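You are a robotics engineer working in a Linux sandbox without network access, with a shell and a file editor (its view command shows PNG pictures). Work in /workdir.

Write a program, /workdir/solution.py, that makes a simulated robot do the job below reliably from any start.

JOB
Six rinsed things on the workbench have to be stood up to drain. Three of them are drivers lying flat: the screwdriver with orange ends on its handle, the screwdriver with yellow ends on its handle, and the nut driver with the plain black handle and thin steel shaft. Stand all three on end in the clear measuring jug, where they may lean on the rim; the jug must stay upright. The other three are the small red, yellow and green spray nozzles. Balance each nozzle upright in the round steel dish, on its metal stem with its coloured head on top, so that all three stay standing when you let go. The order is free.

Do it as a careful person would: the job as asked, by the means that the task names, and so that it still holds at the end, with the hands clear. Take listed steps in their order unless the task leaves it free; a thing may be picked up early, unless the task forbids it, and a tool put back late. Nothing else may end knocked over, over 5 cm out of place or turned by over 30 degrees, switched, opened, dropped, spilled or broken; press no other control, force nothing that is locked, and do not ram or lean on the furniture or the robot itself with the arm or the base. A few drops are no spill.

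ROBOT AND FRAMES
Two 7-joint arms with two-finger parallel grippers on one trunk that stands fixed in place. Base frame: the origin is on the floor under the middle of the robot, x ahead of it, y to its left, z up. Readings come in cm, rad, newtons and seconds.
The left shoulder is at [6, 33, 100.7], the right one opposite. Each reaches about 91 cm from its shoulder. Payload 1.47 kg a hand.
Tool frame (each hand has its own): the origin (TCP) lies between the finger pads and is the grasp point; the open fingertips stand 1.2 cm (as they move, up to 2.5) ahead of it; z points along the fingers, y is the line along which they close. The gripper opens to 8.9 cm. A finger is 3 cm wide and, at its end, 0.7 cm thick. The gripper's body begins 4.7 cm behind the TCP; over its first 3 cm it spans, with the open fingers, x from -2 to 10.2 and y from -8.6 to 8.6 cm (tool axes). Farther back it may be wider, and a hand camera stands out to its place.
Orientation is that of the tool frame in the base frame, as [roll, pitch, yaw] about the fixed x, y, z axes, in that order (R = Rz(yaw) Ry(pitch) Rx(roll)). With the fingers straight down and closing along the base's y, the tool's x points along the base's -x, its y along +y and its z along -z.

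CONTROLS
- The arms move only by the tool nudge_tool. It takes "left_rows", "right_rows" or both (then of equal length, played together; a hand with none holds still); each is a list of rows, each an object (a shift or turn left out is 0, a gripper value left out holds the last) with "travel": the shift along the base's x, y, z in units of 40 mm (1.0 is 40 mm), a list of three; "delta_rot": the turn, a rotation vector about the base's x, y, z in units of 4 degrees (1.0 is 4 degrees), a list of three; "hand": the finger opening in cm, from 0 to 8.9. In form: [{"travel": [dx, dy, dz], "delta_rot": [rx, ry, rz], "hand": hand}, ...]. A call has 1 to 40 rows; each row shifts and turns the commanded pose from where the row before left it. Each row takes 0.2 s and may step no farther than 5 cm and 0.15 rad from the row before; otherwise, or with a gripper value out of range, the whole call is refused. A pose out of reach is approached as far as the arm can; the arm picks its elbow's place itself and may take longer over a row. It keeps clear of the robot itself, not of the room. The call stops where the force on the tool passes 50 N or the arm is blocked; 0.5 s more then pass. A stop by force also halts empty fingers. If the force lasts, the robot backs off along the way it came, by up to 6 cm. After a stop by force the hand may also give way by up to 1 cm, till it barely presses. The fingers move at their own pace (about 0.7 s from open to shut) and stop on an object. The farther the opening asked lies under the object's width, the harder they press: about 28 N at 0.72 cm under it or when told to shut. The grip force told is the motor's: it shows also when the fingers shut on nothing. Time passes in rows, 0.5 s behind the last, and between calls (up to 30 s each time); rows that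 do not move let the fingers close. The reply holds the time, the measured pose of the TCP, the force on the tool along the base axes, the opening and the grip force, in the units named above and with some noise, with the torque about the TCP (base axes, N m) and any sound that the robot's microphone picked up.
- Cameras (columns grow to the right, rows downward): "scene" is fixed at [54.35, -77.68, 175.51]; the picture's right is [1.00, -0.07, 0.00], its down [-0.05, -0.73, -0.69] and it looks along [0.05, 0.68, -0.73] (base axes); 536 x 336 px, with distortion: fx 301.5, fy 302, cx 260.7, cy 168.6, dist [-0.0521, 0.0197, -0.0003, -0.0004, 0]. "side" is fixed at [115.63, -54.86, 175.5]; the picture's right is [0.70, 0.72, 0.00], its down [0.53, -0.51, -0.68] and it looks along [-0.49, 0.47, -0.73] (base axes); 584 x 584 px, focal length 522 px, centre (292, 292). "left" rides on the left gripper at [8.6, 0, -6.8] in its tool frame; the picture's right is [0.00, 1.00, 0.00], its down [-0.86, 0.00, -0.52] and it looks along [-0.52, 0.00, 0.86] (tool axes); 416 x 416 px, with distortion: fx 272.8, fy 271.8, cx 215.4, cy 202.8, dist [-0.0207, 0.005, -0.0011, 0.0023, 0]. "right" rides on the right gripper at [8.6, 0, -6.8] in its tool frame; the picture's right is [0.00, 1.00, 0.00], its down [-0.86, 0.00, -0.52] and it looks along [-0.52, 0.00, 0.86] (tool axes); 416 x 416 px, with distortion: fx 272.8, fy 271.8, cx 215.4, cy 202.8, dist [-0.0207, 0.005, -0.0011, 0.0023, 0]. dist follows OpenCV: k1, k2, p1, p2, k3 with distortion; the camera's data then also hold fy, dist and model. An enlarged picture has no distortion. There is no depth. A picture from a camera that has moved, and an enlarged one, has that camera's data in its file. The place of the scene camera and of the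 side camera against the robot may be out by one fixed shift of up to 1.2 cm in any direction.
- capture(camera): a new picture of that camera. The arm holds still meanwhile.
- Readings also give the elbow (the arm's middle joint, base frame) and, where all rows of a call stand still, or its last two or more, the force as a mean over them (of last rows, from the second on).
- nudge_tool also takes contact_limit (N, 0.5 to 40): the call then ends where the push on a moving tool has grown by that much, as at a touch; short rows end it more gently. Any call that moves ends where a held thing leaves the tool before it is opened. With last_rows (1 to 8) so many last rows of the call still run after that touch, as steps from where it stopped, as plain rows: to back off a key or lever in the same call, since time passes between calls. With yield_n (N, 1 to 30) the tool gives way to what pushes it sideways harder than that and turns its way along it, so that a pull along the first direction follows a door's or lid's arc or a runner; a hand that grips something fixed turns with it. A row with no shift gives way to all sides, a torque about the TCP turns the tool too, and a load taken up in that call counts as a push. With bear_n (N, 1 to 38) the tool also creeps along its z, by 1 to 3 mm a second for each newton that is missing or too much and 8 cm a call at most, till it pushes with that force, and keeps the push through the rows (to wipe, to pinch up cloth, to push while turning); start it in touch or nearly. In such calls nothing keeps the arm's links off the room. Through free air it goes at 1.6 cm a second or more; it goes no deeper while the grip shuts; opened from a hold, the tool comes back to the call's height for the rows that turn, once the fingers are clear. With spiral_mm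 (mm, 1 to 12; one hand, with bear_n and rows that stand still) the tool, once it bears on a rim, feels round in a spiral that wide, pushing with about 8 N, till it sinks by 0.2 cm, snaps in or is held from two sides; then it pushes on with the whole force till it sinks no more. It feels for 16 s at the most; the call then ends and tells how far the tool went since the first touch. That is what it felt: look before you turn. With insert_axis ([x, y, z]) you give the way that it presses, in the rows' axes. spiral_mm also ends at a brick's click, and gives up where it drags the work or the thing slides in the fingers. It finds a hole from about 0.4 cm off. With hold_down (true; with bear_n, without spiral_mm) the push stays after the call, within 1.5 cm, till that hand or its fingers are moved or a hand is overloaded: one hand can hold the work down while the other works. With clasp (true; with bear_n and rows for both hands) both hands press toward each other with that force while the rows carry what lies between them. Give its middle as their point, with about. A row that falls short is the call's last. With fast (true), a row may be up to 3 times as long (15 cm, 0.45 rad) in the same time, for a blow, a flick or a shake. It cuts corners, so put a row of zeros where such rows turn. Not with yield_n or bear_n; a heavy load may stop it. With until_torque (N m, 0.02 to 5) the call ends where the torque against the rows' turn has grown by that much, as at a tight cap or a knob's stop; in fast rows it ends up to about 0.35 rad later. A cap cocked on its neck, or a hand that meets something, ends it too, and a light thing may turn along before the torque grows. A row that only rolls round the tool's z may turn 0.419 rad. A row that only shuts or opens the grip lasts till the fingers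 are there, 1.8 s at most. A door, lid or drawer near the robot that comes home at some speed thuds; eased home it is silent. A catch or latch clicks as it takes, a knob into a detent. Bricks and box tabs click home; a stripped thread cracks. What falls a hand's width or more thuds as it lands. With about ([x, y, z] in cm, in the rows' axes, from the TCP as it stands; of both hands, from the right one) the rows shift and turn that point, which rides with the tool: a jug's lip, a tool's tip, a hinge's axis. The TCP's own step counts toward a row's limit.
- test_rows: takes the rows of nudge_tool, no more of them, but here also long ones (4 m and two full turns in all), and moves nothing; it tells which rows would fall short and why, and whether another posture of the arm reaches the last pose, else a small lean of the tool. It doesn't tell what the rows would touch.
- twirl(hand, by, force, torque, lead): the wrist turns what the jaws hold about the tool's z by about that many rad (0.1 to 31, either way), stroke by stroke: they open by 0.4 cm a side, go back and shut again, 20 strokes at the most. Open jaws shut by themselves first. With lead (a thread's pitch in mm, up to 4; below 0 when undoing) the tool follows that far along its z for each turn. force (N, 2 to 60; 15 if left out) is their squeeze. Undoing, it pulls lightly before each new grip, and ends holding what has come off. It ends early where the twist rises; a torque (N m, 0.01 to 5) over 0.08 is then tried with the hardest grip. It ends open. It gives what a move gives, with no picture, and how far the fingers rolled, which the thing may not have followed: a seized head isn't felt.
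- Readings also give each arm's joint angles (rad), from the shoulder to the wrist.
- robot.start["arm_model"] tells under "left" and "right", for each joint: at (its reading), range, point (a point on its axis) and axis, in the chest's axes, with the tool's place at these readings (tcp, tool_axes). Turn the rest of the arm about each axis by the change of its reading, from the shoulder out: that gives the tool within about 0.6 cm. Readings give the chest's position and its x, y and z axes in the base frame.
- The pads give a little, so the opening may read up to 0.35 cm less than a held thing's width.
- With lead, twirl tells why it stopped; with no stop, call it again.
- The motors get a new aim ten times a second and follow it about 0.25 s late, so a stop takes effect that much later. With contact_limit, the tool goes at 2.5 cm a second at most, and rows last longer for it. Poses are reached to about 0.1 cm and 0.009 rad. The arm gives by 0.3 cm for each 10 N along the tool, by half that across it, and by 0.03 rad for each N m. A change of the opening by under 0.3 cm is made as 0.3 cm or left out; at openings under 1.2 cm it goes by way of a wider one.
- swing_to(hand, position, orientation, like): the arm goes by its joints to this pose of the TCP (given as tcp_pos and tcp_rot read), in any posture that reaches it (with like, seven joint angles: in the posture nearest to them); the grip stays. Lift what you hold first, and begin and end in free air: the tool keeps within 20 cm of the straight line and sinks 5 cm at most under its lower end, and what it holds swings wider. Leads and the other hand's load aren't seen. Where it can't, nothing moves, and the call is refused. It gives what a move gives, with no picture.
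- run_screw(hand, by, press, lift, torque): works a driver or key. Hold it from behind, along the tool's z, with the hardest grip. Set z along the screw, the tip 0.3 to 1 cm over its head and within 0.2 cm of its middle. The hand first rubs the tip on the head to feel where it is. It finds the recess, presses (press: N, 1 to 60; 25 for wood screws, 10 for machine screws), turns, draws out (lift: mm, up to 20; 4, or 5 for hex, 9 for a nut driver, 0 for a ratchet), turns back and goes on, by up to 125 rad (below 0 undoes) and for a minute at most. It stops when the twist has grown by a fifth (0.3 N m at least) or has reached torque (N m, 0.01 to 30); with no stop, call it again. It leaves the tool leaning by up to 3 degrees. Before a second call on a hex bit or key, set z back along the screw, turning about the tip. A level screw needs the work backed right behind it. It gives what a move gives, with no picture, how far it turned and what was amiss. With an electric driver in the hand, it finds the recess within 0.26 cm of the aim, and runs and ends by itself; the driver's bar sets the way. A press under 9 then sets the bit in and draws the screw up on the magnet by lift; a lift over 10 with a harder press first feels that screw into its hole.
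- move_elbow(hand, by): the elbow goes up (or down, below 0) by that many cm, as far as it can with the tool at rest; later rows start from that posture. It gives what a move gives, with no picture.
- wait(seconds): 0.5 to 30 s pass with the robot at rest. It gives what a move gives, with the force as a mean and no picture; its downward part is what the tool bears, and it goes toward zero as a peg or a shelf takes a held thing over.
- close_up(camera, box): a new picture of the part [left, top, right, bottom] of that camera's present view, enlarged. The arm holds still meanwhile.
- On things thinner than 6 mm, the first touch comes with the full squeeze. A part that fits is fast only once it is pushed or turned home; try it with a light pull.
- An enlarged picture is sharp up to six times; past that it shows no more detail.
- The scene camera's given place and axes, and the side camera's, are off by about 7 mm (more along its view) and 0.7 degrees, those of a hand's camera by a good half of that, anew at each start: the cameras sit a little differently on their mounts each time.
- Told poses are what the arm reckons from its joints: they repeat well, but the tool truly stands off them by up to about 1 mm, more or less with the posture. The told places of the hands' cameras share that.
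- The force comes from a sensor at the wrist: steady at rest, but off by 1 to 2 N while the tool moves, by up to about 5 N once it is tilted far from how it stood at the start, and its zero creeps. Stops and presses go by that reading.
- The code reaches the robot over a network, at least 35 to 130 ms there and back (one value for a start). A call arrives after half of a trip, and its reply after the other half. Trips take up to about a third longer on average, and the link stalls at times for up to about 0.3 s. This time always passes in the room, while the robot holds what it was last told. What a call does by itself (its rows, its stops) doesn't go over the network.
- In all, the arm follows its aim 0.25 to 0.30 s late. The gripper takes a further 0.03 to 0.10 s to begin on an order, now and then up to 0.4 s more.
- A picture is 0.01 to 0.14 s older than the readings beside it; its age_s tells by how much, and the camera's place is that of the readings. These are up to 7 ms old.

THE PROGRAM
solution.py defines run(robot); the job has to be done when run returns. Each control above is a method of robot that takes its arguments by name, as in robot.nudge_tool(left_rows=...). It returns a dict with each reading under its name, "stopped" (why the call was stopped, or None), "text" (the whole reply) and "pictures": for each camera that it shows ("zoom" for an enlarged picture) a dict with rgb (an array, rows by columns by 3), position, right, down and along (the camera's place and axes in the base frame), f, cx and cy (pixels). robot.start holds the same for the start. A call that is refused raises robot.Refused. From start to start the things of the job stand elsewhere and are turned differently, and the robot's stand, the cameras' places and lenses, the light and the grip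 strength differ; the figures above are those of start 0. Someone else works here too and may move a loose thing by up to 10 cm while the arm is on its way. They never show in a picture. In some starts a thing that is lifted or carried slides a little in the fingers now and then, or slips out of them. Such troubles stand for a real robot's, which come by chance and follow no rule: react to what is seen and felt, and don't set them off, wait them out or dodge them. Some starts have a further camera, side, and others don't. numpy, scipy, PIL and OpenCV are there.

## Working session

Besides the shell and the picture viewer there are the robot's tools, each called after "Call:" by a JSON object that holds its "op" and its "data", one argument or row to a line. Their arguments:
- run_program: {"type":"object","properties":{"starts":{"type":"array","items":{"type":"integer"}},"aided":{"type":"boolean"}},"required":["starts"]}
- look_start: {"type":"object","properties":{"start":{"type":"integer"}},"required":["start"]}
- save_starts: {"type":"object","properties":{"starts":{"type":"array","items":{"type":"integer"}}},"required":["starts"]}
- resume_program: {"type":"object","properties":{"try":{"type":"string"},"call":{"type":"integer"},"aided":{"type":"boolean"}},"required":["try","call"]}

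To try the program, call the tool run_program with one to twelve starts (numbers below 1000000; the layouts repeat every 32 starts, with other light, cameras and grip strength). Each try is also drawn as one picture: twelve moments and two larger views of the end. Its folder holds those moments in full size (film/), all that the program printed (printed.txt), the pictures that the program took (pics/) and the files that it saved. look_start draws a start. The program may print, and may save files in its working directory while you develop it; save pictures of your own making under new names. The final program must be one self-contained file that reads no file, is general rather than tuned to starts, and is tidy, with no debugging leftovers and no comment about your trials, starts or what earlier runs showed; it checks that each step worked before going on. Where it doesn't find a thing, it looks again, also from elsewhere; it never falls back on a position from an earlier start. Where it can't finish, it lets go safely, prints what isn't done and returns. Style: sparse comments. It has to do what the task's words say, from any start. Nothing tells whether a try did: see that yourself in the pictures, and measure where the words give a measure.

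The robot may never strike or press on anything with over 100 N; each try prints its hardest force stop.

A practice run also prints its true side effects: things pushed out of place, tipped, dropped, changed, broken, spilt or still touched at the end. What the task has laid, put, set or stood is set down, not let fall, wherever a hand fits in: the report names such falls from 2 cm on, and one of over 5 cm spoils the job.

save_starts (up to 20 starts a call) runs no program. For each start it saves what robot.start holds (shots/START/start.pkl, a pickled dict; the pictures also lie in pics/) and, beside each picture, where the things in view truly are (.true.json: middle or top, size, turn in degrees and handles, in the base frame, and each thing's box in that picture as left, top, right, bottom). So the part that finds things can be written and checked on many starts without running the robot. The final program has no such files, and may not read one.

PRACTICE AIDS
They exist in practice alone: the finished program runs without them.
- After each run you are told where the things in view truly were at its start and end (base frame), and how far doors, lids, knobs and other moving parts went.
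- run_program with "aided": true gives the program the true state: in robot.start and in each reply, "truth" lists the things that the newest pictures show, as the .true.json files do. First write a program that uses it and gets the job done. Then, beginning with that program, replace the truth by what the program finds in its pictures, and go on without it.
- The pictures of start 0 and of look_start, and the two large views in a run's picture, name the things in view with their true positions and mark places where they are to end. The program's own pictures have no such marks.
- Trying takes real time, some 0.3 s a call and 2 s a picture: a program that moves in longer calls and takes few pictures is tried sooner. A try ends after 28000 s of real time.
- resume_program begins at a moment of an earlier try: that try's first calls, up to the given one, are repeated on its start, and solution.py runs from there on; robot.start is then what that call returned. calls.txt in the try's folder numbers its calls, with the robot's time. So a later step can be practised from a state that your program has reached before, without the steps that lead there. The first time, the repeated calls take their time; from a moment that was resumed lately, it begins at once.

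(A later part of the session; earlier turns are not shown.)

```bash
cd /workdir; cat dev/survey.py dev/arm.py
```

```text
from plan import *
# ---
USUAL_TOP = 86.0
SURE = {'orange screwdriver': 0.6, 'yellow screwdriver': 0.6, 'nut driver': 0.86, 'jug': 0.6, 'dish': 0.5}
EVERYTHING = ('jug', 'dish', *DRIVERS, *NOZZLES)


def crossing(sights):
    """The point nearest to several (eye, ray) sights, and how far they miss it."""
    across = [np.eye(3) - np.outer(ray, ray) for _, ray in sights]
    point = np.linalg.solve(sum(across), sum(a @ eye for a, (eye, _) in zip(across, sights)))
    return point, max(np.linalg.norm(a @ (point - eye)) for a, (eye, _) in zip(across, sights))


class Survey:
    """Finds things with the hand cameras; hints holds where each was last seen, done what has been stood up."""

    def __init__(self, robot):
        readings = dict(robot.start)
        self.arms = [Arm(robot, name, readings) for name in ('left', 'right')]
        self.scene, self.hints, self.done = None, {}, set()

    def other(self, arm):
        return self.arms[arm is self.arms[0]]

    def by_reach(self, point):
        return sorted(self.arms, key=lambda arm: np.linalg.norm(level(point - arm.shoulder)))

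    def go(self, arm, q):
        if np.abs(arm.reading('joint angles') - q).max() > 0.01:
            arm.travel(self.scene, q, self.other(arm))

    def park(self, arm):
        if not arm.is_at(*arm.forward(arm.home)[:2]):
            self.go(arm, arm.home)

    def calibrate(self, arm):
        arm.grip(OPEN)
        arm.swing(arm.home)
        view = arm.look()
        mount = fit_mount(view)
        for x, y, azimuth, tilt in ((30, 24, -30, 35), (20, 50, 70, 45), (25, 35, 0, 20)):
            if mount is None:
                arm.swing(arm.solve(np.array([x, y * arm.side, 128.0]), tilted(azimuth * arm.side, tilt)))
                mount = fit_mount(arm.look())
        if mount is not None:
            arm.mount = mount
        note('mount', mount)  # dev
        if not arm.is_at(*arm.forward(arm.home)[:2]):
            arm.swing(arm.home)
        return arm.look()

    def prepare(self):
        tag('prepare')  # dev
        first = [self.calibrate(arm) for arm in self.arms]
        bench = fit_edge(first, USUAL_TOP)
        if bench is None:
            raise Trouble('the bench was not found')
        self.scene = Scene(bench)
        views = self.sweep((0, 25, 50, -25, -50), 46)
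        pairs = [(a, b) for a, b in itertools.combinations(views, 2)
                 if a.mount is b.mount and 12 < np.linalg.norm(level(a.eye - b.eye)) < 36]
        fits = np.array([fit for fit in (fit_top(a, b, bench, 4) for a, b in pairs[:6]) if fit and fit[1] > 0.2])
        note('tops', fits.T.round(2).tolist())  # dev
        if len(fits):
            top = np.average(fits[:, 0], weights=fits[:, 1] ** 3 * (np.abs(fits[:, 0] - np.median(fits[:, 0])) < 0.6) + 1e-6)
            self.scene.bench = fit_edge(first + views, top) or bench
        note('bench', self.scene.bench.top, self.scene.bench.front, bearing(self.scene.bench.inward))  # dev
        self.record(views)

    def look_down(self, point, height, aside=0.0, arms=None):
        """A picture of the point from that far above it, or from as near to there as an arm gets."""
        bench = self.scene.bench
        for back, arm in itertools.product(range(0, 25, 4), arms or self.by_reach(point)):
            out = unit(level(point - arm.shoulder))
            eye = point + height * UP + aside * bench.across - back * out
            for azimuth in (bearing(bench.inward), bearing(out)):
                R = tilted(azimuth, 20 + np.degrees(np.arctan2((point - eye) @ heading(azimuth), height)))
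                q = arm.solve(eye - R @ LENS, R)
                if q is not None and self.scene.gap(arm.body(q, hand_balls(OPEN))) > 1.5:
                    self.park(self.other(arm))
                    self.go(arm, q)
                    if arm.opening < OPEN - 0.3:
                        arm.grip(OPEN)
                    return arm.look()
        return None

    def sweep(self, stations, height):
        points = [self.scene.bench.point(11, across) for across in stations]
        views = [self.look_down(point, height, arms=self.by_reach(point)[:1]) for point in points]
        return [view for view in views if view is not None]

    def record(self, views, names=EVERYTHING):
        """Enters what the views show into the scene; returns the names of what they show for sure."""
        scene, bench, best = self.scene, self.scene.bench, {}
        names = [name for name in names if name not in self.done]
        for view in views:
            found = find_drivers(view, bench, [name for name in names if name in DRIVERS])
            found.update({name: find(view, bench) for name, find in (('jug', find_jug), ('dish', find_dish)) if name in names})
            for name, (pose, quality) in found.items():
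                if pose is not None and quality > best.get(name, (None, 0))[1]:
                    best[name] = pose, quality
        note('saw', {name[:3]: (pose.round(1).tolist(), round(float(q), 2)) for name, (pose, q) in best.items()})  # dev
        sure = {name for name, (_, quality) in best.items() if quality > SURE[name]}
        for name, (pose, quality) in best.items():
            place = np.r_[pose[:2], bench.top + {'jug': JUG_HEIGHT, 'dish': DISH_FLOOR}.get(name, AXIS_HEIGHT)]
            if name in sure and name in DRIVERS:
                scene.things[name] = place, heading(pose[2])
            elif name in sure:
                self.move_vessel(name, pose)
            if quality > 0.7 * SURE[name] and (name in sure or name not in self.hints):
                self.hints[name] = place
        for name in NOZZLES:
            heads = [head for view in views if name in names for head in self.heads(view, name)]
            if heads:
                place = min(heads, key=lambda head: head[0])[1]
                if name not in scene.things or np.linalg.norm(level(place - scene.things[name][0])) > 1.5:
                    self.hints[name] = place
                    scene.things[name] = place, -UP
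                    note('saw', name, place, len(heads))  # dev
                sure.add(name)
        return sure

    def move_vessel(self, name, pose):
        """Enters the place of the jug or the dish; what stands in it goes along."""
        scene, before = self.scene, getattr(self.scene, name)
        setattr(scene, name, pose)
        if before is not None and np.linalg.norm(pose[:2] - before[:2]) > 0.8:
            for thing in self.done.intersection(DRIVERS if name == 'jug' else NOZZLES):
                self.hints[thing] = scene.things[thing][0] + np.r_[pose[:2] - before[:2], 0]
                scene.things[thing] = self.hints[thing], scene.things[thing][1]

    def heads(self, view, name):
        """The places of blobs that could be this nozzle, as (doubt, place, ray)."""
        scene, heads = self.scene, []
        for ray, distance in find_heads(view, name):
            place = view.eye + ray * (scene.bench.top + HEAD_HEIGHT - view.eye[2]) / min(ray[2], -0.1)
            if scene.ground(place + ray * DISH_FLOOR / ray[2]) > scene.bench.top:
                place = place + ray * DISH_FLOOR / ray[2]
            size = distance / np.linalg.norm(place - view.eye)
            if name == 'yellow nozzle' and 'yellow screwdriver' in scene.things:
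                handle = scene.balls('yellow screwdriver')[:7, :3]
                if np.linalg.norm(np.cross(handle - view.eye, ray), axis=1).min() < 2:
                    continue
            if 0.74 < size < 1.4 and -2 < scene.bench.depth(place) < PARTS_DEPTH + 1.5:
                heads.append((abs(size - 0.95) + 0.3 * (1 + ray[2]), place, ray))
        return heads

    def nearby(self, point):
        return [name for name in EVERYTHING if name not in self.hints or np.linalg.norm(level(self.hints[name] - point)) < 32]

    def locate(self, name):
        """Measures a thing from above, searching the bench if it isn't where it was last seen."""
        tag('locate', name)  # dev
        for stations, height in ((None, 0), ((0, 25, 50, -25, -50), 46), ((12, 37, 62, 80, -12, -37, -62, -80), 36)):
            if stations:
                self.hints.pop(name, None)
                self.scene.things.pop(name, None)
                self.record(self.sweep(stations, height))
            for _ in range(3):
                if name not in self.hints:
                    break
                hint = self.hints[name]
                if name in self.measure_nozzles(hint, [name]) if name in NOZZLES else self.measure(name, hint):
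                    return
                if np.linalg.norm(self.hints[name] - hint) < 1:
                    break
        raise Trouble('it was not found')

    def measure(self, name, hint):
        view = self.look_down(hint, 30 if name == 'jug' else 37)
        return view is not None and name in self.record([view], self.nearby(hint)) and np.linalg.norm(self.hints[name] - hint) < 5

    def measure_nozzles(self, point, names):
        """Measures nozzles near the point from two sides; returns the names of those it could measure."""
        scene, arm, measured = self.scene, self.by_reach(point)[0], []
        views = [self.look_down(point, 26, aside * arm.side, [arm]) for aside in (-7, 7)]
        if None in views:
            return measured
        self.record(views[1:], self.nearby(point))
        for name in names:
            options = []
            for first, second in itertools.product(*(self.heads(view, name) for view in views)):
                head, miss = crossing([(views[0].eye, first[2]), (views[1].eye, second[2])])
                note('head', name, head, miss)  # dev
                if miss < 0.3 and 0.3 < head[2] - scene.ground(head) < 3.3 and np.linalg.norm(level(head - point)) < 9:
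                    options.append((first[0] + second[0], head))
            if options:
                head = self.hints[name] = min(options, key=lambda option: option[0])[1]
                stands = head[2] - scene.ground(head) > (HEAD_HEIGHT + LYING_HEIGHT) / 2
                head[2] = scene.ground(head) + (HEAD_HEIGHT if stands else LYING_HEIGHT)
                scene.things[name] = head, -UP if stands else find_stem(views, name, head)
                (self.done.add if stands and scene.ground(head) > scene.bench.top else self.done.discard)(name)
                measured.append(name)
        return measured
from scene import *
# ---
OPEN = 8.9


class Trouble(Exception):
    """A step did not go as planned."""


class Arm(Kin):
    """One arm; load names what it holds, and held is that thing's (origin, axis) in the tool frame."""

    def __init__(self, robot, name, readings):
        super().__init__(robot.start, name)
        self.robot, self.name, self.readings = robot, name, readings
        self.side = 1 if name == 'left' else -1
        self.mount, self.opening = np.zeros(4), OPEN
        self.load = self.held = None
        self.home = self.solve(np.array([44.0, 37 * self.side, 126]), tilted(0, 45))

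    def reading(self, key):
        return np.array(self.readings[f'{self.name}_{key}'], float)

    def pose(self):
        return self.reading('tcp_pos'), Rotation.from_euler('xyz', self.reading('tcp_rot')).as_matrix()

    def call(self, control, **arguments):
        reply = getattr(self.robot, control)(**arguments)
        self.readings.update(reply)
        trace(self, control, arguments, reply)  # dev
        if self.load and self.reading('grip_width') < 0.6 * self.opening:
            self.load, self.opening = None, 0.0
            raise Trouble('it slipped out of the fingers')
        return reply['stopped']

    def rest(self, seconds=0.5):
        self.call('wait', seconds=seconds)

    def look(self):
        self.rest()
        reply = self.robot.capture(camera=self.name)
        keep(self, reply['pictures'][self.name], reply)  # dev
        return View(reply['pictures'][self.name], self.mount)

    def grip(self, opening):
        self.load = None
        self.call('nudge_tool', **{f'{self.name}_rows': [{'hand': float(min(opening, OPEN))}]})
        self.opening = float(self.reading('grip_width'))

    def follow(self, poses, touch=None):
        """Takes the tool through the poses, a row for each; False if it was stopped."""
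        rows = [{'travel': list((b - a) / 4), 'delta_rot': list(np.degrees(rotvec(B @ A.T)) / 4)}
                for (a, A), (b, B) in zip([self.pose(), *poses], poses)]
        limit = {} if touch is None else {'contact_limit': touch}
        return not any(self.call('nudge_tool', **{f'{self.name}_rows': rows[done:done + 40]}, **limit)
                       for done in range(0, len(rows), 40))

    def is_at(self, p, R):
        at, now = self.pose()
        return np.linalg.norm(at - p) < 0.7 and np.linalg.norm(rotvec(R @ now.T)) < 0.06

    def line(self, p, R=None, step=2.0, touch=None):
        """Moves the tool straight; True if it got there without a stop."""
        at, now = self.pose()
        R = now if R is None else R
        spin = rotvec(R @ now.T)
        count = int(max(np.linalg.norm(p - at) / step, np.linalg.norm(spin) / 0.08)) + 1
        poses = [(at + share * (p - at), cv2.Rodrigues(share * spin)[0] @ now) for share in np.arange(1, count + 1) / count]
        return self.follow(poses, touch) and self.is_at(p, R)

    def swing(self, goal):
        """Takes the tool along the path that a straight move of the joints would give."""
        start = self.reading('joint angles')
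        poses = [self.forward(q)[:2] for q in np.linspace(start, goal, 21)]
        pace = max(max(np.linalg.norm(b - a) / 4.3, np.linalg.norm(rotvec(B @ A.T)) / 0.135)
                   for (a, A), (b, B) in zip(poses, poses[1:]))
        shares = np.linspace(0, 1, int(20 * pace * (1.8 if self.load else 1)) + 3)[1:]
        shares = shares ** 2 * (3 - 2 * shares) if self.load else shares
        p, R = poses[-1]
        if not self.follow([self.forward(start + share * (goal - start))[:2] for share in shares]):
            raise Trouble('the arm was stopped on its way')
        note('   off', np.abs(self.reading('joint angles') - goal).max(), goal)  # dev
        if not self.is_at(p, R) or np.abs(self.reading('joint angles') - goal).max() > 2.0:
            note('   SHORT', self.reading('joint angles'), goal, self.readings['text'][:400])  # dev
            try:
                self.call('swing_to', hand=self.name, position=list(p), like=list(goal),
                          orientation=list(Rotation.from_matrix(R).as_euler('xyz')))
            except self.robot.Refused:
                raise Trouble('the arm could not get there') from None

    def balls(self):
        hand = hand_balls(self.opening)
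        return np.r_[hand, thing_balls(self.load, *self.held)] if self.load else hand

    def body(self, q, balls):
        """Those tool-frame balls, and more along the forearm, in the base frame."""
        p, R, points, _ = self.forward(q)
        return np.r_[carried(balls, p, R), np.c_[np.linspace(points[3], points[4], 5), np.full(5, 5.2)]]

    def travel(self, scene, goal, other):
        """Goes to the joint angles by the clearest of a few routes, keeping a load low and over the bench."""
        start, balls, bench = self.reading('joint angles'), self.balls(), scene.bench
        obstacle = other.body(other.reading('joint angles'), other.balls())

        def gaps(bodies):
            return np.minimum(scene.gap(bodies), spacing(bodies, obstacle) - 3)

        def rate(a, b):
            bodies = np.array([self.body(q, balls) for q in np.linspace(a, b, int(np.abs(b - a).max() / 0.06) + 2)])
            room, fingers = gaps(bodies), bodies[:, 0, :3]
            cost = 0.3 + np.abs(b - a).max() + np.sum(ramp(room, 5, -5) ** 2) + 100 * (room.min() < least)
            risk = 0.2 * ramp(bench.depth(fingers), 7, -3) + 0.05 * ramp(fingers[:, 2] - bench.top, 10, 60)
            return cost + risk.sum() * bool(self.load)

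        def beside(q):
            p, R = self.forward(q)[:2]
            inward = np.clip(12 - bench.depth(p), -6, 6 * bool(self.load)) * bench.inward
            shifts = [rise * UP + pull * inward for rise in (6, 13, 22) for pull in (0, 1)]
            shifts += [rise * UP + inward + way * bench.across for rise in (2, 12) for way in (13, -13)]
            options = [self.solve(p + shift, R, q) for shift in shifts]
            return [option for option in options if option is not None]

        least = min(1.0, gaps(np.array([self.body(q, balls) for q in (start, goal)])).min() - 0.3)
        best = rate(start, goal), [goal]
        if best[0] > 0.8 + np.abs(goal - start).max():
            outs = [(0, [])] + [(rate(start, q), [q]) for q in beside(start) + [self.home]]
            ins = [(0, [])] + [(rate(q, goal), [q]) for q in beside(goal)]
            for (first, out), (last, into) in itertools.product(outs, ins):
                a, b = (out or [start])[0], (into or [goal])[0]
                if first + last + np.abs(b - a).max() < best[0]:
                    best = min(best, (first + last + rate(a, b), out + into + [goal]), key=lambda route: route[0])
        note('route', len(best[1]), round(best[0], 1))  # dev
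        if best[0] >= 100:
            raise Trouble('there is no clear way')
        for q in best[1]:
            self.swing(q)
```

```bash
cd /workdir; cat dev/find.py dev/view.py
```

```text
from view import *
# ---
# The washer, and on the left its loose parts, stand this far behind the bench's front edge.
WASHER_DEPTH, PARTS_DEPTH, PARTS_HEIGHT = 29.0, 25.0, 3.5


class Bench:
    """The top's height and its front edge: inward is the edge's normal, front its distance."""

    def __init__(self, top, facing, front):
        self.top, self.front = top, front
        self.inward, self.across = heading(facing), heading(facing + 90)

    def depth(self, points):
        return points @ self.inward - self.front

    def point(self, depth, across, height=0.0):
        return (np.multiply.outer(self.front + np.asarray(depth), self.inward)
                + np.multiply.outer(across, self.across) + (self.top + height) * UP)


def fit_edge(views, top):
    """The line nearest the robot where the bright floor meets the dark top."""
    along = np.arange(-70, 70.1, 3.5)[:, None]

    def step(lines, gaps):
        inward, total = heading(lines[:, :1]), 0
        points = inward * lines[:, 1, None, None] + heading(lines[:, :1] + 90) * along + top * UP
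        for view in views:
            ratios = [view.at(view.grey, points - gap * inward) / (view.at(view.grey, points + gap * inward) + 5)
                      for gap in gaps]
            total += (ramp(np.min(ratios, 0), 1.1, 2.6) * view.sees(points)).sum(1)
        return total

    lines = np.stack(np.meshgrid(np.arange(-90, 90.1, 1.5), np.arange(25, 90.1, 1.0)), -1).reshape(-1, 2)
    line = lines[step(lines, (1.5, 4.0)).argmax()]
    line, support = climb(lambda c: step(c, (0.3, 1.0)), line, [2.5, 2.5], 21, 3)
    return Bench(top, *line) if support > 5 else None


def fit_top(first, second, bench, reach):
    """The height at which the top's grain matches in two views."""
    depth, across = np.meshgrid(np.arange(-1, 23, 0.15), np.arange(-90, 90, 0.15), indexing='ij')
    plane = bench.point(depth, across)
    plane = plane[:, (first.sees(plane) & second.sees(plane)).mean(0) > 0.5]
    if plane.shape[1] < 60:
        return None

    def grain(view, rise):
        flat = np.log(view.at(view.grey, plane + rise * UP) + 5)
        fine = blur(flat, 1.0) - blur(flat, 4.0)
        return fine / np.sqrt(blur(fine * fine, 6.0) + 1e-5) * (blur(flat, 4.0) < np.log(2.2 * view.dark + 5))

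    def match(rises):
        return np.array([np.mean(grain(first, rise) * grain(second, rise)) for rise in rises[:, 0]])

    rise, quality = climb(match, [0.0], [reach], int(8 * reach) + 1, 3)
    return bench.top + rise[0], quality


def placed(poses, shape, height):
    """The (along, across) points of a shape for each pose (x, y, yaw), at one height."""
    shape = np.asarray(shape, float)
    along, across = heading(poses[:, 2:3]), heading(poses[:, 2:3] + 90)
    origin = np.c_[poses[:, :2], np.full(len(poses), height)][:, None]
    return origin + along * shape[:, :1] + across * shape[:, 1:]


def grid(along, across):
    return np.array([(a, b) for a in along for b in across], float)


def spots(view, bench, height, step, deepest=25):
    """Places over the bench's front strip that the view shows."""
    middle = view.eye @ bench.across
    points = bench.point(*np.meshgrid(np.arange(0, deepest, step), middle + np.arange(-45, 45, step)), height)
    return points[view.sees(points)]


JUG_HEIGHT, JUG_RADIUS, JUG_FLOOR = 14.5, 5.85, 0.85
DISH_HEIGHT, DISH_RADIUS, DISH_FLOOR = 4.2, 7.5, 1.4


def jug_rim(angles):
    """The rim's radius by the angle from the handle; the spout lies opposite."""
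    return JUG_RADIUS + 1.2 * np.exp(-np.abs((angles % 360 - 180) / 19) ** 1.6)


def find_jug(view, bench):
    """The jug's axis and the bearing of its handle as (x, y, yaw), and how well it fits."""
    height = bench.top + JUG_HEIGHT

    def rim(poses, angles, radii):
        middle, inner, outer = (view.at(view.grey, placed(poses, (radii + off)[:, None] * heading(angles)[:, :2], height))
                                for off in (0, -0.45, 0.45))
        return np.clip((middle - np.maximum(inner, outer)) / (0.15 * view.dark + 0.05 * middle), -0.3, 1).mean(1)

    def whole(poses):
        angles = np.arange(0, 360, 6.0)
        inner, left, right = (view.at(view.grey, placed(poses, grid([6.8, 7.4, 8.0, 8.6], [off]), height - 1))
                              for off in (0, 1.6, -1.6))
        handle = np.clip((2 * inner - left - right) / view.dark, -0.3, 0.5).mean(1)
        return rim(poses, angles, jug_rim(angles)) + 0.3 * handle

    seeds = spots(view, bench, JUG_HEIGHT, 0.25) * [1, 1, 0]
    if not len(seeds):
        return None, 0
    seeds = seeds[np.argsort(-rim(seeds, np.arange(0, 360, 20.0), np.full(18, JUG_RADIUS)))[:40]]
    poses = (seeds[:, None] + np.arange(0, 360, 6)[:, None] * UP).reshape(-1, 3)
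    return climb(whole, poses[whole(poses).argmax()], [0.4, 0.4, 8], 7, 3)


def find_dish(view, bench):
    """The dish's middle as (x, y), and how well it fits."""
    def score(places, count=48):
        poses, ring = np.c_[places[:, :2], np.zeros(len(places))], heading(np.arange(count) * 360 / count)[:, :2]
        inner, outer = (view.at(view.grey, placed(poses, radius * ring, bench.top + DISH_HEIGHT)) + 5
                        for radius in (DISH_RADIUS - 0.25, DISH_RADIUS + 0.3))
        floor = view.at(view.grey, placed(poses, 4.5 * ring[::4], bench.top + DISH_FLOOR))
        return np.tanh(1.5 * np.abs(np.log(inner / outer))).mean(1) * ramp(floor / view.dark, 1.2, 2.2).mean(1)

    seeds = spots(view, bench, DISH_HEIGHT, 0.35)
    if not len(seeds):
        return None, 0
    return climb(score, seeds[score(seeds, 24).argmax(), :2], [0.5, 0.5], 9, 3)


# Lengths from the neck to the handle's end and to the tip.
DRIVERS = {'orange screwdriver': (10.35, 10.0), 'yellow screwdriver': (10.7, 10.7), 'nut driver': (10.45, 12.45)}
NOZZLES = ('red nozzle', 'yellow nozzle', 'green nozzle')
AXIS_HEIGHT = 1.55


def handle_radius(behind_neck):
    return np.interp(behind_neck, [0, 3, 6, 9], [1.3, 1.3, 1.65, 1.7])


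def find_drivers(view, bench, kinds):
    """For each kind, the best fitting lying driver as (neck x, neck y, yaw to the tip), and its score."""
    paint = {kind: blur(view.colour(kind), 0.7) for kind in DRIVERS if kind != 'nut driver'}
    painted = np.maximum(*paint.values())
    smooth = np.log(blur(view.even, 1.2) + 5)
    purple = (smooth[..., 0] + smooth[..., 2]) / 2 - smooth[..., 1]

    def look(layer, poses, along, across, radius=0.0):
        shape = grid(along, across)
        bulge = np.sqrt(np.maximum(radius ** 2 - shape[:, 1:] ** 2, 0))
        points = placed(poses, shape, bench.top + AXIS_HEIGHT) + bulge * UP
        return view.at(layer, points).reshape(len(poses), len(along), -1)

    def steel(poses, along, gap=0.75, full=0.9):
        left, middle, right = np.moveaxis(look(view.grey, poses, along, [-gap, 0, gap]), -1, 0)
        bright = np.maximum(middle - np.maximum(left, right), 0)
        dim = np.maximum(np.minimum(left, right) - middle, 0) / 2
        on_bench = np.minimum(left, right) < 2.2 * view.dark
        return np.tanh(np.where(on_bench, bright, dim) / (full * view.dark)).mean(1)

    def score(kind, poses):
        butt, tip = DRIVERS[kind]
        shaft = np.linspace(0.2, tip - (2.9 if kind == 'nut driver' else 1.7), 20)
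        shaft = (steel(poses, shaft) + steel(poses, shaft + 0.1, full=3.0)) / 1.5
        if kind != 'nut driver':
            colour = paint[kind]
            ends = (look(colour, poses, [-2.2, -1.3, -0.45], [-1.0, 0, 1.0], 1.3).mean((1, 2))
                    + look(colour, poses, [0.7 - butt, 1.4 - butt], [-1.2, 1.2], 1.5).mean((1, 2))) / 2
            around = (look(colour, poses, [2.1 - butt, -5.5, -2.75], [-0.7, 0.7], 1.3).mean((1, 2))
                      + look(colour, poses, [-0.35 - butt, 0.35], [-0.7, 0.7]).mean((1, 2)) / 2
                      + look(colour, poses, [-1.3], [-1.7, 1.7]).mean((1, 2)) / 2)
            return 0.7 * (ends - around) + 0.4 * shaft
        handle = np.linspace(-9.0, -1.0, 9)
        tint = look(purple, poses, handle, [-2.3, -0.7, 0, 0.7, 2.3]) @ [-1 / 2, 1 / 3, 1 / 3, 1 / 3, -1 / 2]
        light = look(view.grey, poses, handle, [-0.7, 0, 0.7], 1.5) / view.dark
        socket = steel(poses, np.linspace(tip - 2.4, tip - 0.2, 8), 1.1)
        ends = (steel(poses, [0.2, tip - 0.2], 1.1, 2.0) - steel(poses, [-0.2, tip + 0.2], 1.1, 2.0)
                - steel(poses, [-1.5, -0.7, tip + 0.7, tip + 1.5], 1.1, 2.0))
        return (0.45 * shaft + 0.2 * socket + 0.2 * ends + 0.3 * np.clip(tint / 0.04, -1, 1).mean(1)
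                - ramp(light, 2.6, 3.8).mean((1, 2)) - ramp(steel(poses, handle, 1.1, 2.0), 0.25, 1.25)
                - 2 * look(painted, poses, [-9.5, -2, -1, tip - 1.5, tip + 0.8], [-0.9, 0.9], 1.3).mean((1, 2)))

    def refine(kind, pose):
        def moved(moves):
            yaw = pose[2] + moves[:, 2]
            pivot = pose + (3 + moves[:, :1]) * heading(pose[2]) + moves[:, 1:2] * heading(pose[2] + 90)
            return np.c_[(pivot - 3 * heading(yaw))[:, :2], yaw]

        move, quality = climb(lambda moves: score(kind, moved(moves)), np.zeros(3), [1.2, 0.4, 4], 9, 4)
        return moved(move[None])[0], quality

    def fan(strength, count):
        best = seeds[np.argsort(-view.at(strength, seeds))[:count]] * [1, 1, 0]
        return (best[:, None] + np.arange(0, 360, 4)[:, None] * UP).reshape(-1, 3)

    def guesses(kind):
        if kind == 'nut driver':
            ridge = cv2.morphologyEx(view.grey, cv2.MORPH_TOPHAT, np.ones((2 * int(view.f[0] / 80) + 1,) * 2))
            poses = fan(ridge / (view.grey - ridge + view.dark), 2500)
            poses = poses[np.argsort(-steel(poses, np.linspace(-2.5, 2.5, 5)))[:5000]]
            return poses - 3.0 * heading(poses[:, 2])
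        poses = fan(blur(paint[kind], view.f[0] / 100), 900)
        rough = look(paint[kind], poses, [0, -4.0, -8.2], [-0.9, 0.9], 1.3).mean(2) @ [1, -1, 1]
        poses = poses[np.argsort(-rough)[:3000]]
        return poses + 1.3 * heading(poses[:, 2])

    seeds = spots(view, bench, AXIS_HEIGHT, 0.25)
    found = {}
    for kind in kinds if len(seeds) else ():
        poses, (butt, tip) = guesses(kind), DRIVERS[kind]
        pose, quality = refine(kind, poses[score(kind, poses).argmax()])
        if view.sees(placed(pose[None], grid([1 - butt, 0, tip - 1], [0]), bench.top + AXIS_HEIGHT)).all():
            found[kind] = pose, quality
    return found


def changes(first, second):
    """Where two pictures from one place differ, from 0 to 1."""
    ratio = np.log(blur(first.rgb, 0.7) + 0.3 * first.dark) - np.log(blur(second.rgb, 0.7) + 0.3 * first.dark)
    return np.tanh(np.abs(ratio - np.median(ratio, (0, 1))).max(-1) / 0.3).astype(np.float32)


def outline_fit(view, changed, kind, necks, axes):
    """How well drivers at these poses match the changed part of a picture."""
    tip, sides = DRIVERS[kind][1], unit(np.cross(axes, necks - view.eye))

    def mean(along, across=(0,)):
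        shape = grid(along, across)
        return view.at(changed, necks[:, None] + shape[:, :1] * axes[:, None] + shape[:, 1:] * sides[:, None]).mean(1)

    shaft, handle = np.linspace(0.6, tip - 0.4, 14), [-0.4, -1.2, -2.0]
    return (0.6 * (mean(shaft) - mean(shaft, [-1.0, 1.0]))
            + 0.25 * (mean(handle, [-0.8, 0.8]) - mean(handle, [-1.9, 1.9]) / 2 - mean([0.5, 1.0], [-0.9, 0.9]) / 2)
            + 0.15 * (mean([tip - 0.9, tip - 0.4]) - mean([tip + 0.4, tip + 0.9])))


def fit_held(views, poses, kind, held):
    """A driver's (neck, axis) in the tool frame, from two pictures between which only the hand moved."""
    changed, (neck, axis) = changes(*views), held
    grip = neck - axis * neck[0] / axis[0]

    def shifted(moves):
        angle, slide, sink = np.radians(moves[:, :1]), moves[:, 1:2], moves[:, 2:]
        axes = np.cos(angle) * axis + np.sin(angle) * np.cross([0, 1, 0], axis)
        return grip + ((neck - grip) @ axis + slide) * axes + sink * np.cross([0, 1, 0], axes), axes

    def score(moves):
        necks, axes = shifted(moves)
        return np.mean([outline_fit(views[0], changed, kind, p + necks @ R.T, axes @ R.T) for p, R in poses], 0)

    moves = np.array(list(itertools.product(np.arange(-80, 80.1, 1.25), np.arange(-4, 5.1, 1.0), (-0.8, 0, 0.8))))
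    move, quality = climb(score, moves[score(moves).argmax()], [4, 1, 0.8], 9, 3)
    necks, axes = shifted(move[None])
    return (necks[0], axes[0]), quality


def leaning(jug, floor, kind, stands):
    """Necks and axes of drivers in the jug, given as (foot x, foot y from its middle, bearing of the rest on the rim)."""
    tip = DRIVERS[kind][1]
    feet = np.c_[jug[:2] + stands[:, :2], np.full(len(stands), floor)]
    room = jug_rim(stands[:, 2:] - jug[2]) - 0.15 - handle_radius(14.4 - tip)
    axes = unit(feet - np.r_[jug[:2], floor + JUG_HEIGHT - JUG_FLOOR] - room * heading(stands[:, 2]))
    return feet - tip * axes, axes


def fit_standing(before, after, bench, jug, kind):
    """The (neck, axis) of a driver that came to stand in the jug between two pictures."""
    changed = changes(before, after)

    def score(stands):
        return outline_fit(after, changed, kind, *leaning(jug, bench.top + JUG_FLOOR, kind, stands))

    steps = np.arange(-4.5, 4.6, 0.5)
    stands = np.array([stand for stand in itertools.product(steps, steps, range(0, 360, 8)) if np.hypot(*stand[:2]) < 4.8])
    stand, quality = climb(score, stands[score(stands).argmax()], [0.6, 0.6, 10], 7, 3)
    necks, axes = leaning(jug, bench.top + JUG_FLOOR, kind, stand[None])
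    return (necks[0], axes[0]), quality


HEAD_RADIUS, HEAD_HEIGHT, HEAD_LENGTH, LYING_HEIGHT = 1.1, 2.52, 1.15, 1.05


def find_heads(view, colour):
    """Blobs of a nozzle head's colour: the ray to each and the distance its size implies."""
    mask = (blur(view.colour(colour), 0.7) > 0.45).astype(np.uint8)
    mask = cv2.morphologyEx(mask, cv2.MORPH_CLOSE, np.ones((3, 3)))
    heads = []
    for outline in cv2.findContours(mask, cv2.RETR_EXTERNAL, cv2.CHAIN_APPROX_NONE)[0]:
        hull = cv2.convexHull(outline)
        if cv2.contourArea(hull) < 30 or cv2.contourArea(outline) < 0.5 * cv2.contourArea(hull):
            continue
        rays = view.rays(hull[:, 0].astype(float))
        facing = unit(rays.mean(0))
        frame = unit(np.cross(facing, view.axes[1]))
        frame = np.array([frame, np.cross(facing, frame)])
        flat = np.float32(1000 * (rays @ frame.T) / (rays @ facing)[:, None])
        moments, sides = cv2.moments(flat), sorted(cv2.minAreaRect(flat)[1])
        ray = unit(facing + np.array([moments['m10'], moments['m01']]) / moments['m00'] / 1000 @ frame)
        radius = np.sqrt(moments['m00'] / np.pi) / 1000
        if sides[1] < 2.2 * sides[0] and view.sees(view.eye + 10 * (ray + 0.9 * radius * np.r_[frame, -frame])).all():
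            heads.append((ray, HEAD_RADIUS / radius))
    return heads


def find_stem(views, colour, head):
    """The direction from a lying nozzle's head to the foot of its stem."""
    raise Trouble('it lies')
from kin import *
# ---
LENS = np.array([8.6, 0.0, -6.8])
LENS_AXES = np.array([[0, 1, 0], [-0.8557, 0, -0.5175], [-0.5175, 0, 0.8557]])
HUES = {'red': (-8, 13), 'orange': (19, 13), 'yellow': (52, 17), 'green': (142, 35)}
BENCH_TINT = np.float32([1.02, 1.05, 0.93])
FINGER_EDGES = [[(1.35, 5.23, 0.2), (1.35, 5.23, 0.8)], [(1.35, 5.08, 1.17), (1.35, 4.67, 1.17)],
                [(1.0, 4.42, 1.1), (-1.0, 4.42, 1.1)], [(-1.5, 4.42, 0.5), (-1.5, 4.42, -0.3)]]


def climb(score, start, span, steps=9, rounds=4):
    """Grid search that narrows around its best point; score rates an array of candidates."""
    best, span = np.array(start, float), np.array(span, float)
    for _ in range(rounds):
        cube = np.stack(np.meshgrid(*[np.linspace(-1, 1, steps)] * len(best)), -1).reshape(-1, len(best))
        values = score(best + span * cube)
        best, span = best + span * cube[values.argmax()], span * 2.5 / (steps - 1)
        steps = min(steps, 7)
    return best, values.max()


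def ramp(value, low, high):
    return np.clip((value - low) / (high - low), 0, 1)


def blur(layer, sigma):
    return cv2.GaussianBlur(layer, (0, 0), sigma)


class View:
    """One picture and its camera; mount corrects the camera's place (cm, own axes) and its roll."""

    def __init__(self, picture, mount=(0.0, 0.0, 0.0, 0.0)):
        self.rgb, self.mount = np.asarray(picture['rgb'], np.float32), mount
        told = Rotation.from_matrix([picture['right'], picture['down'], picture['along']]).as_matrix()
        self.eye = np.array(picture['position'], float) + np.array(mount[:3]) @ told
        self.axes = turn(UP, mount[3]) @ told
        self.f = np.array([picture['f'], picture.get('fy', picture['f'])], float)
        self.centre = np.array([picture['cx'], picture['cy']]) - 0.5
        self.dist = np.array(picture.get('dist', np.zeros(5)), float)
        self.grey = blur(self.rgb.mean(-1), 0.6)
        dark = self.rgb[self.grey <= np.percentile(self.grey, 40)].mean(0) + 1
        self.dark = dark.mean()
        unclipped = 1 - 0.6 * ramp(self.rgb.max(-1, keepdims=True), 200, 255)
        self.even = self.rgb * (BENCH_TINT * self.dark / dark) ** unclipped

    def colour(self, name):
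        """How much each pixel looks like that paint, from 0 to 1."""
        hue, vivid, value = np.moveaxis(cv2.cvtColor(self.even, cv2.COLOR_RGB2HSV), -1, 0)
        middle, width = HUES[name.split()[0]]
        off = np.abs((hue - middle + 180) % 360 - 180)
        return (ramp(width - off, -3, 3) * ramp(vivid, 0.1, 0.3) * ramp(vivid * value / self.dark, 0.3, 1.0))

    def sees(self, points):
        """Whether the points lie in the picture, clear of the open fingers."""
        slopes = self.slopes(points)
        pixels, side, low = self.pixels(slopes), np.abs(slopes[..., 0]), slopes[..., 1]
        inside = np.all((pixels >= 1) & (pixels <= np.array(self.grey.shape[::-1]) - 2), -1)
        return inside & (low < 0.62) & ((low < 0.16) | (side < 0.34))

    def rays(self, pixels):
        slopes = cv2.undistortPoints((np.reshape(pixels, (-1, 1, 2)) - self.centre) / self.f, np.eye(3), self.dist)
        return unit(np.c_[slopes[:, 0], np.ones(len(slopes))] @ self.axes)

    def ground(self, pixels, height):
        rays = self.rays(pixels)
        return self.eye + rays * (height - self.eye[2]) / np.minimum(rays[:, 2:], -0.05)

    def slopes(self, points):
        local = (points - self.eye) @ self.axes.T
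        return local[..., :2] / np.maximum(local[..., 2:], 1e-3)

    def pixels(self, slopes):
        x, y = np.moveaxis(np.clip(slopes, -1.5, 1.5), -1, 0)
        k1, k2, p1, p2, k3 = self.dist
        r2 = x * x + y * y
        gain = 1 + r2 * (k1 + r2 * (k2 + r2 * k3))
        bent = np.stack([x * gain + 2 * p1 * x * y + p2 * (r2 + 2 * x * x),
                         y * gain + p1 * (r2 + 2 * y * y) + 2 * p2 * x * y], -1)
        return (bent * self.f + self.centre).astype(np.float32)

    def read(self, layer, pixels):
        flat = pixels.reshape(-1, 2)
        rows = np.pad(flat, ((0, -len(flat) % 512), (0, 0))).reshape(-1, 512, 2)
        values = cv2.remap(layer, rows, None, cv2.INTER_LINEAR, borderMode=cv2.BORDER_REPLICATE)
        return values.reshape(-1, *layer.shape[2:])[:len(flat)].reshape(*pixels.shape[:-1], *layer.shape[2:])

    def at(self, layer, points):
        return self.read(layer, self.pixels(self.slopes(points)))


def fit_mount(view):
    """The camera's mounting error from the outline of the open fingers, or None on a dark ground."""
    sides = np.repeat([1, -1], len(FINGER_EDGES))
    points = np.array([np.linspace(a, b, 5) * [1, side, 1] for side in (1, -1) for a, b in FINGER_EDGES])
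    points = (points - LENS) @ LENS_AXES.T
    along = unit(np.diff((points[..., :2] / points[..., 2:])[:, ::4], axis=1))
    out = 0.006 * sides[:, None, None] * along[..., ::-1] * [-1, 1]

    def both_sides(mounts, reach=1.0):
        local = points - mounts[:, None, None, :3]
        slopes = local[..., :2] / local[..., 2:]
        slopes = slopes + np.radians(mounts[:, None, None, 3:]) * slopes[..., ::-1] * [-1, 1]
        return [view.read(view.grey, view.pixels(slopes + way * reach * out)) for way in (1, -1)]

    def contrast(mounts):
        outside, inside = both_sides(mounts)
        return ((outside - inside) / (outside + 60)).mean((1, 2))

    shift, _ = climb(lambda c: contrast(np.c_[c, np.zeros(len(c))]), np.zeros(3), [1.1, 1.1, 1.9], 21, 2)
    mount, _ = climb(contrast, np.r_[shift, 0], [0.05, 0.05, 0.15, 0.8], 7)
    outside, inside = both_sides(mount[None], 1.7)
    return mount if (outside > 1.5 * inside).mean() > 0.9 else None
```

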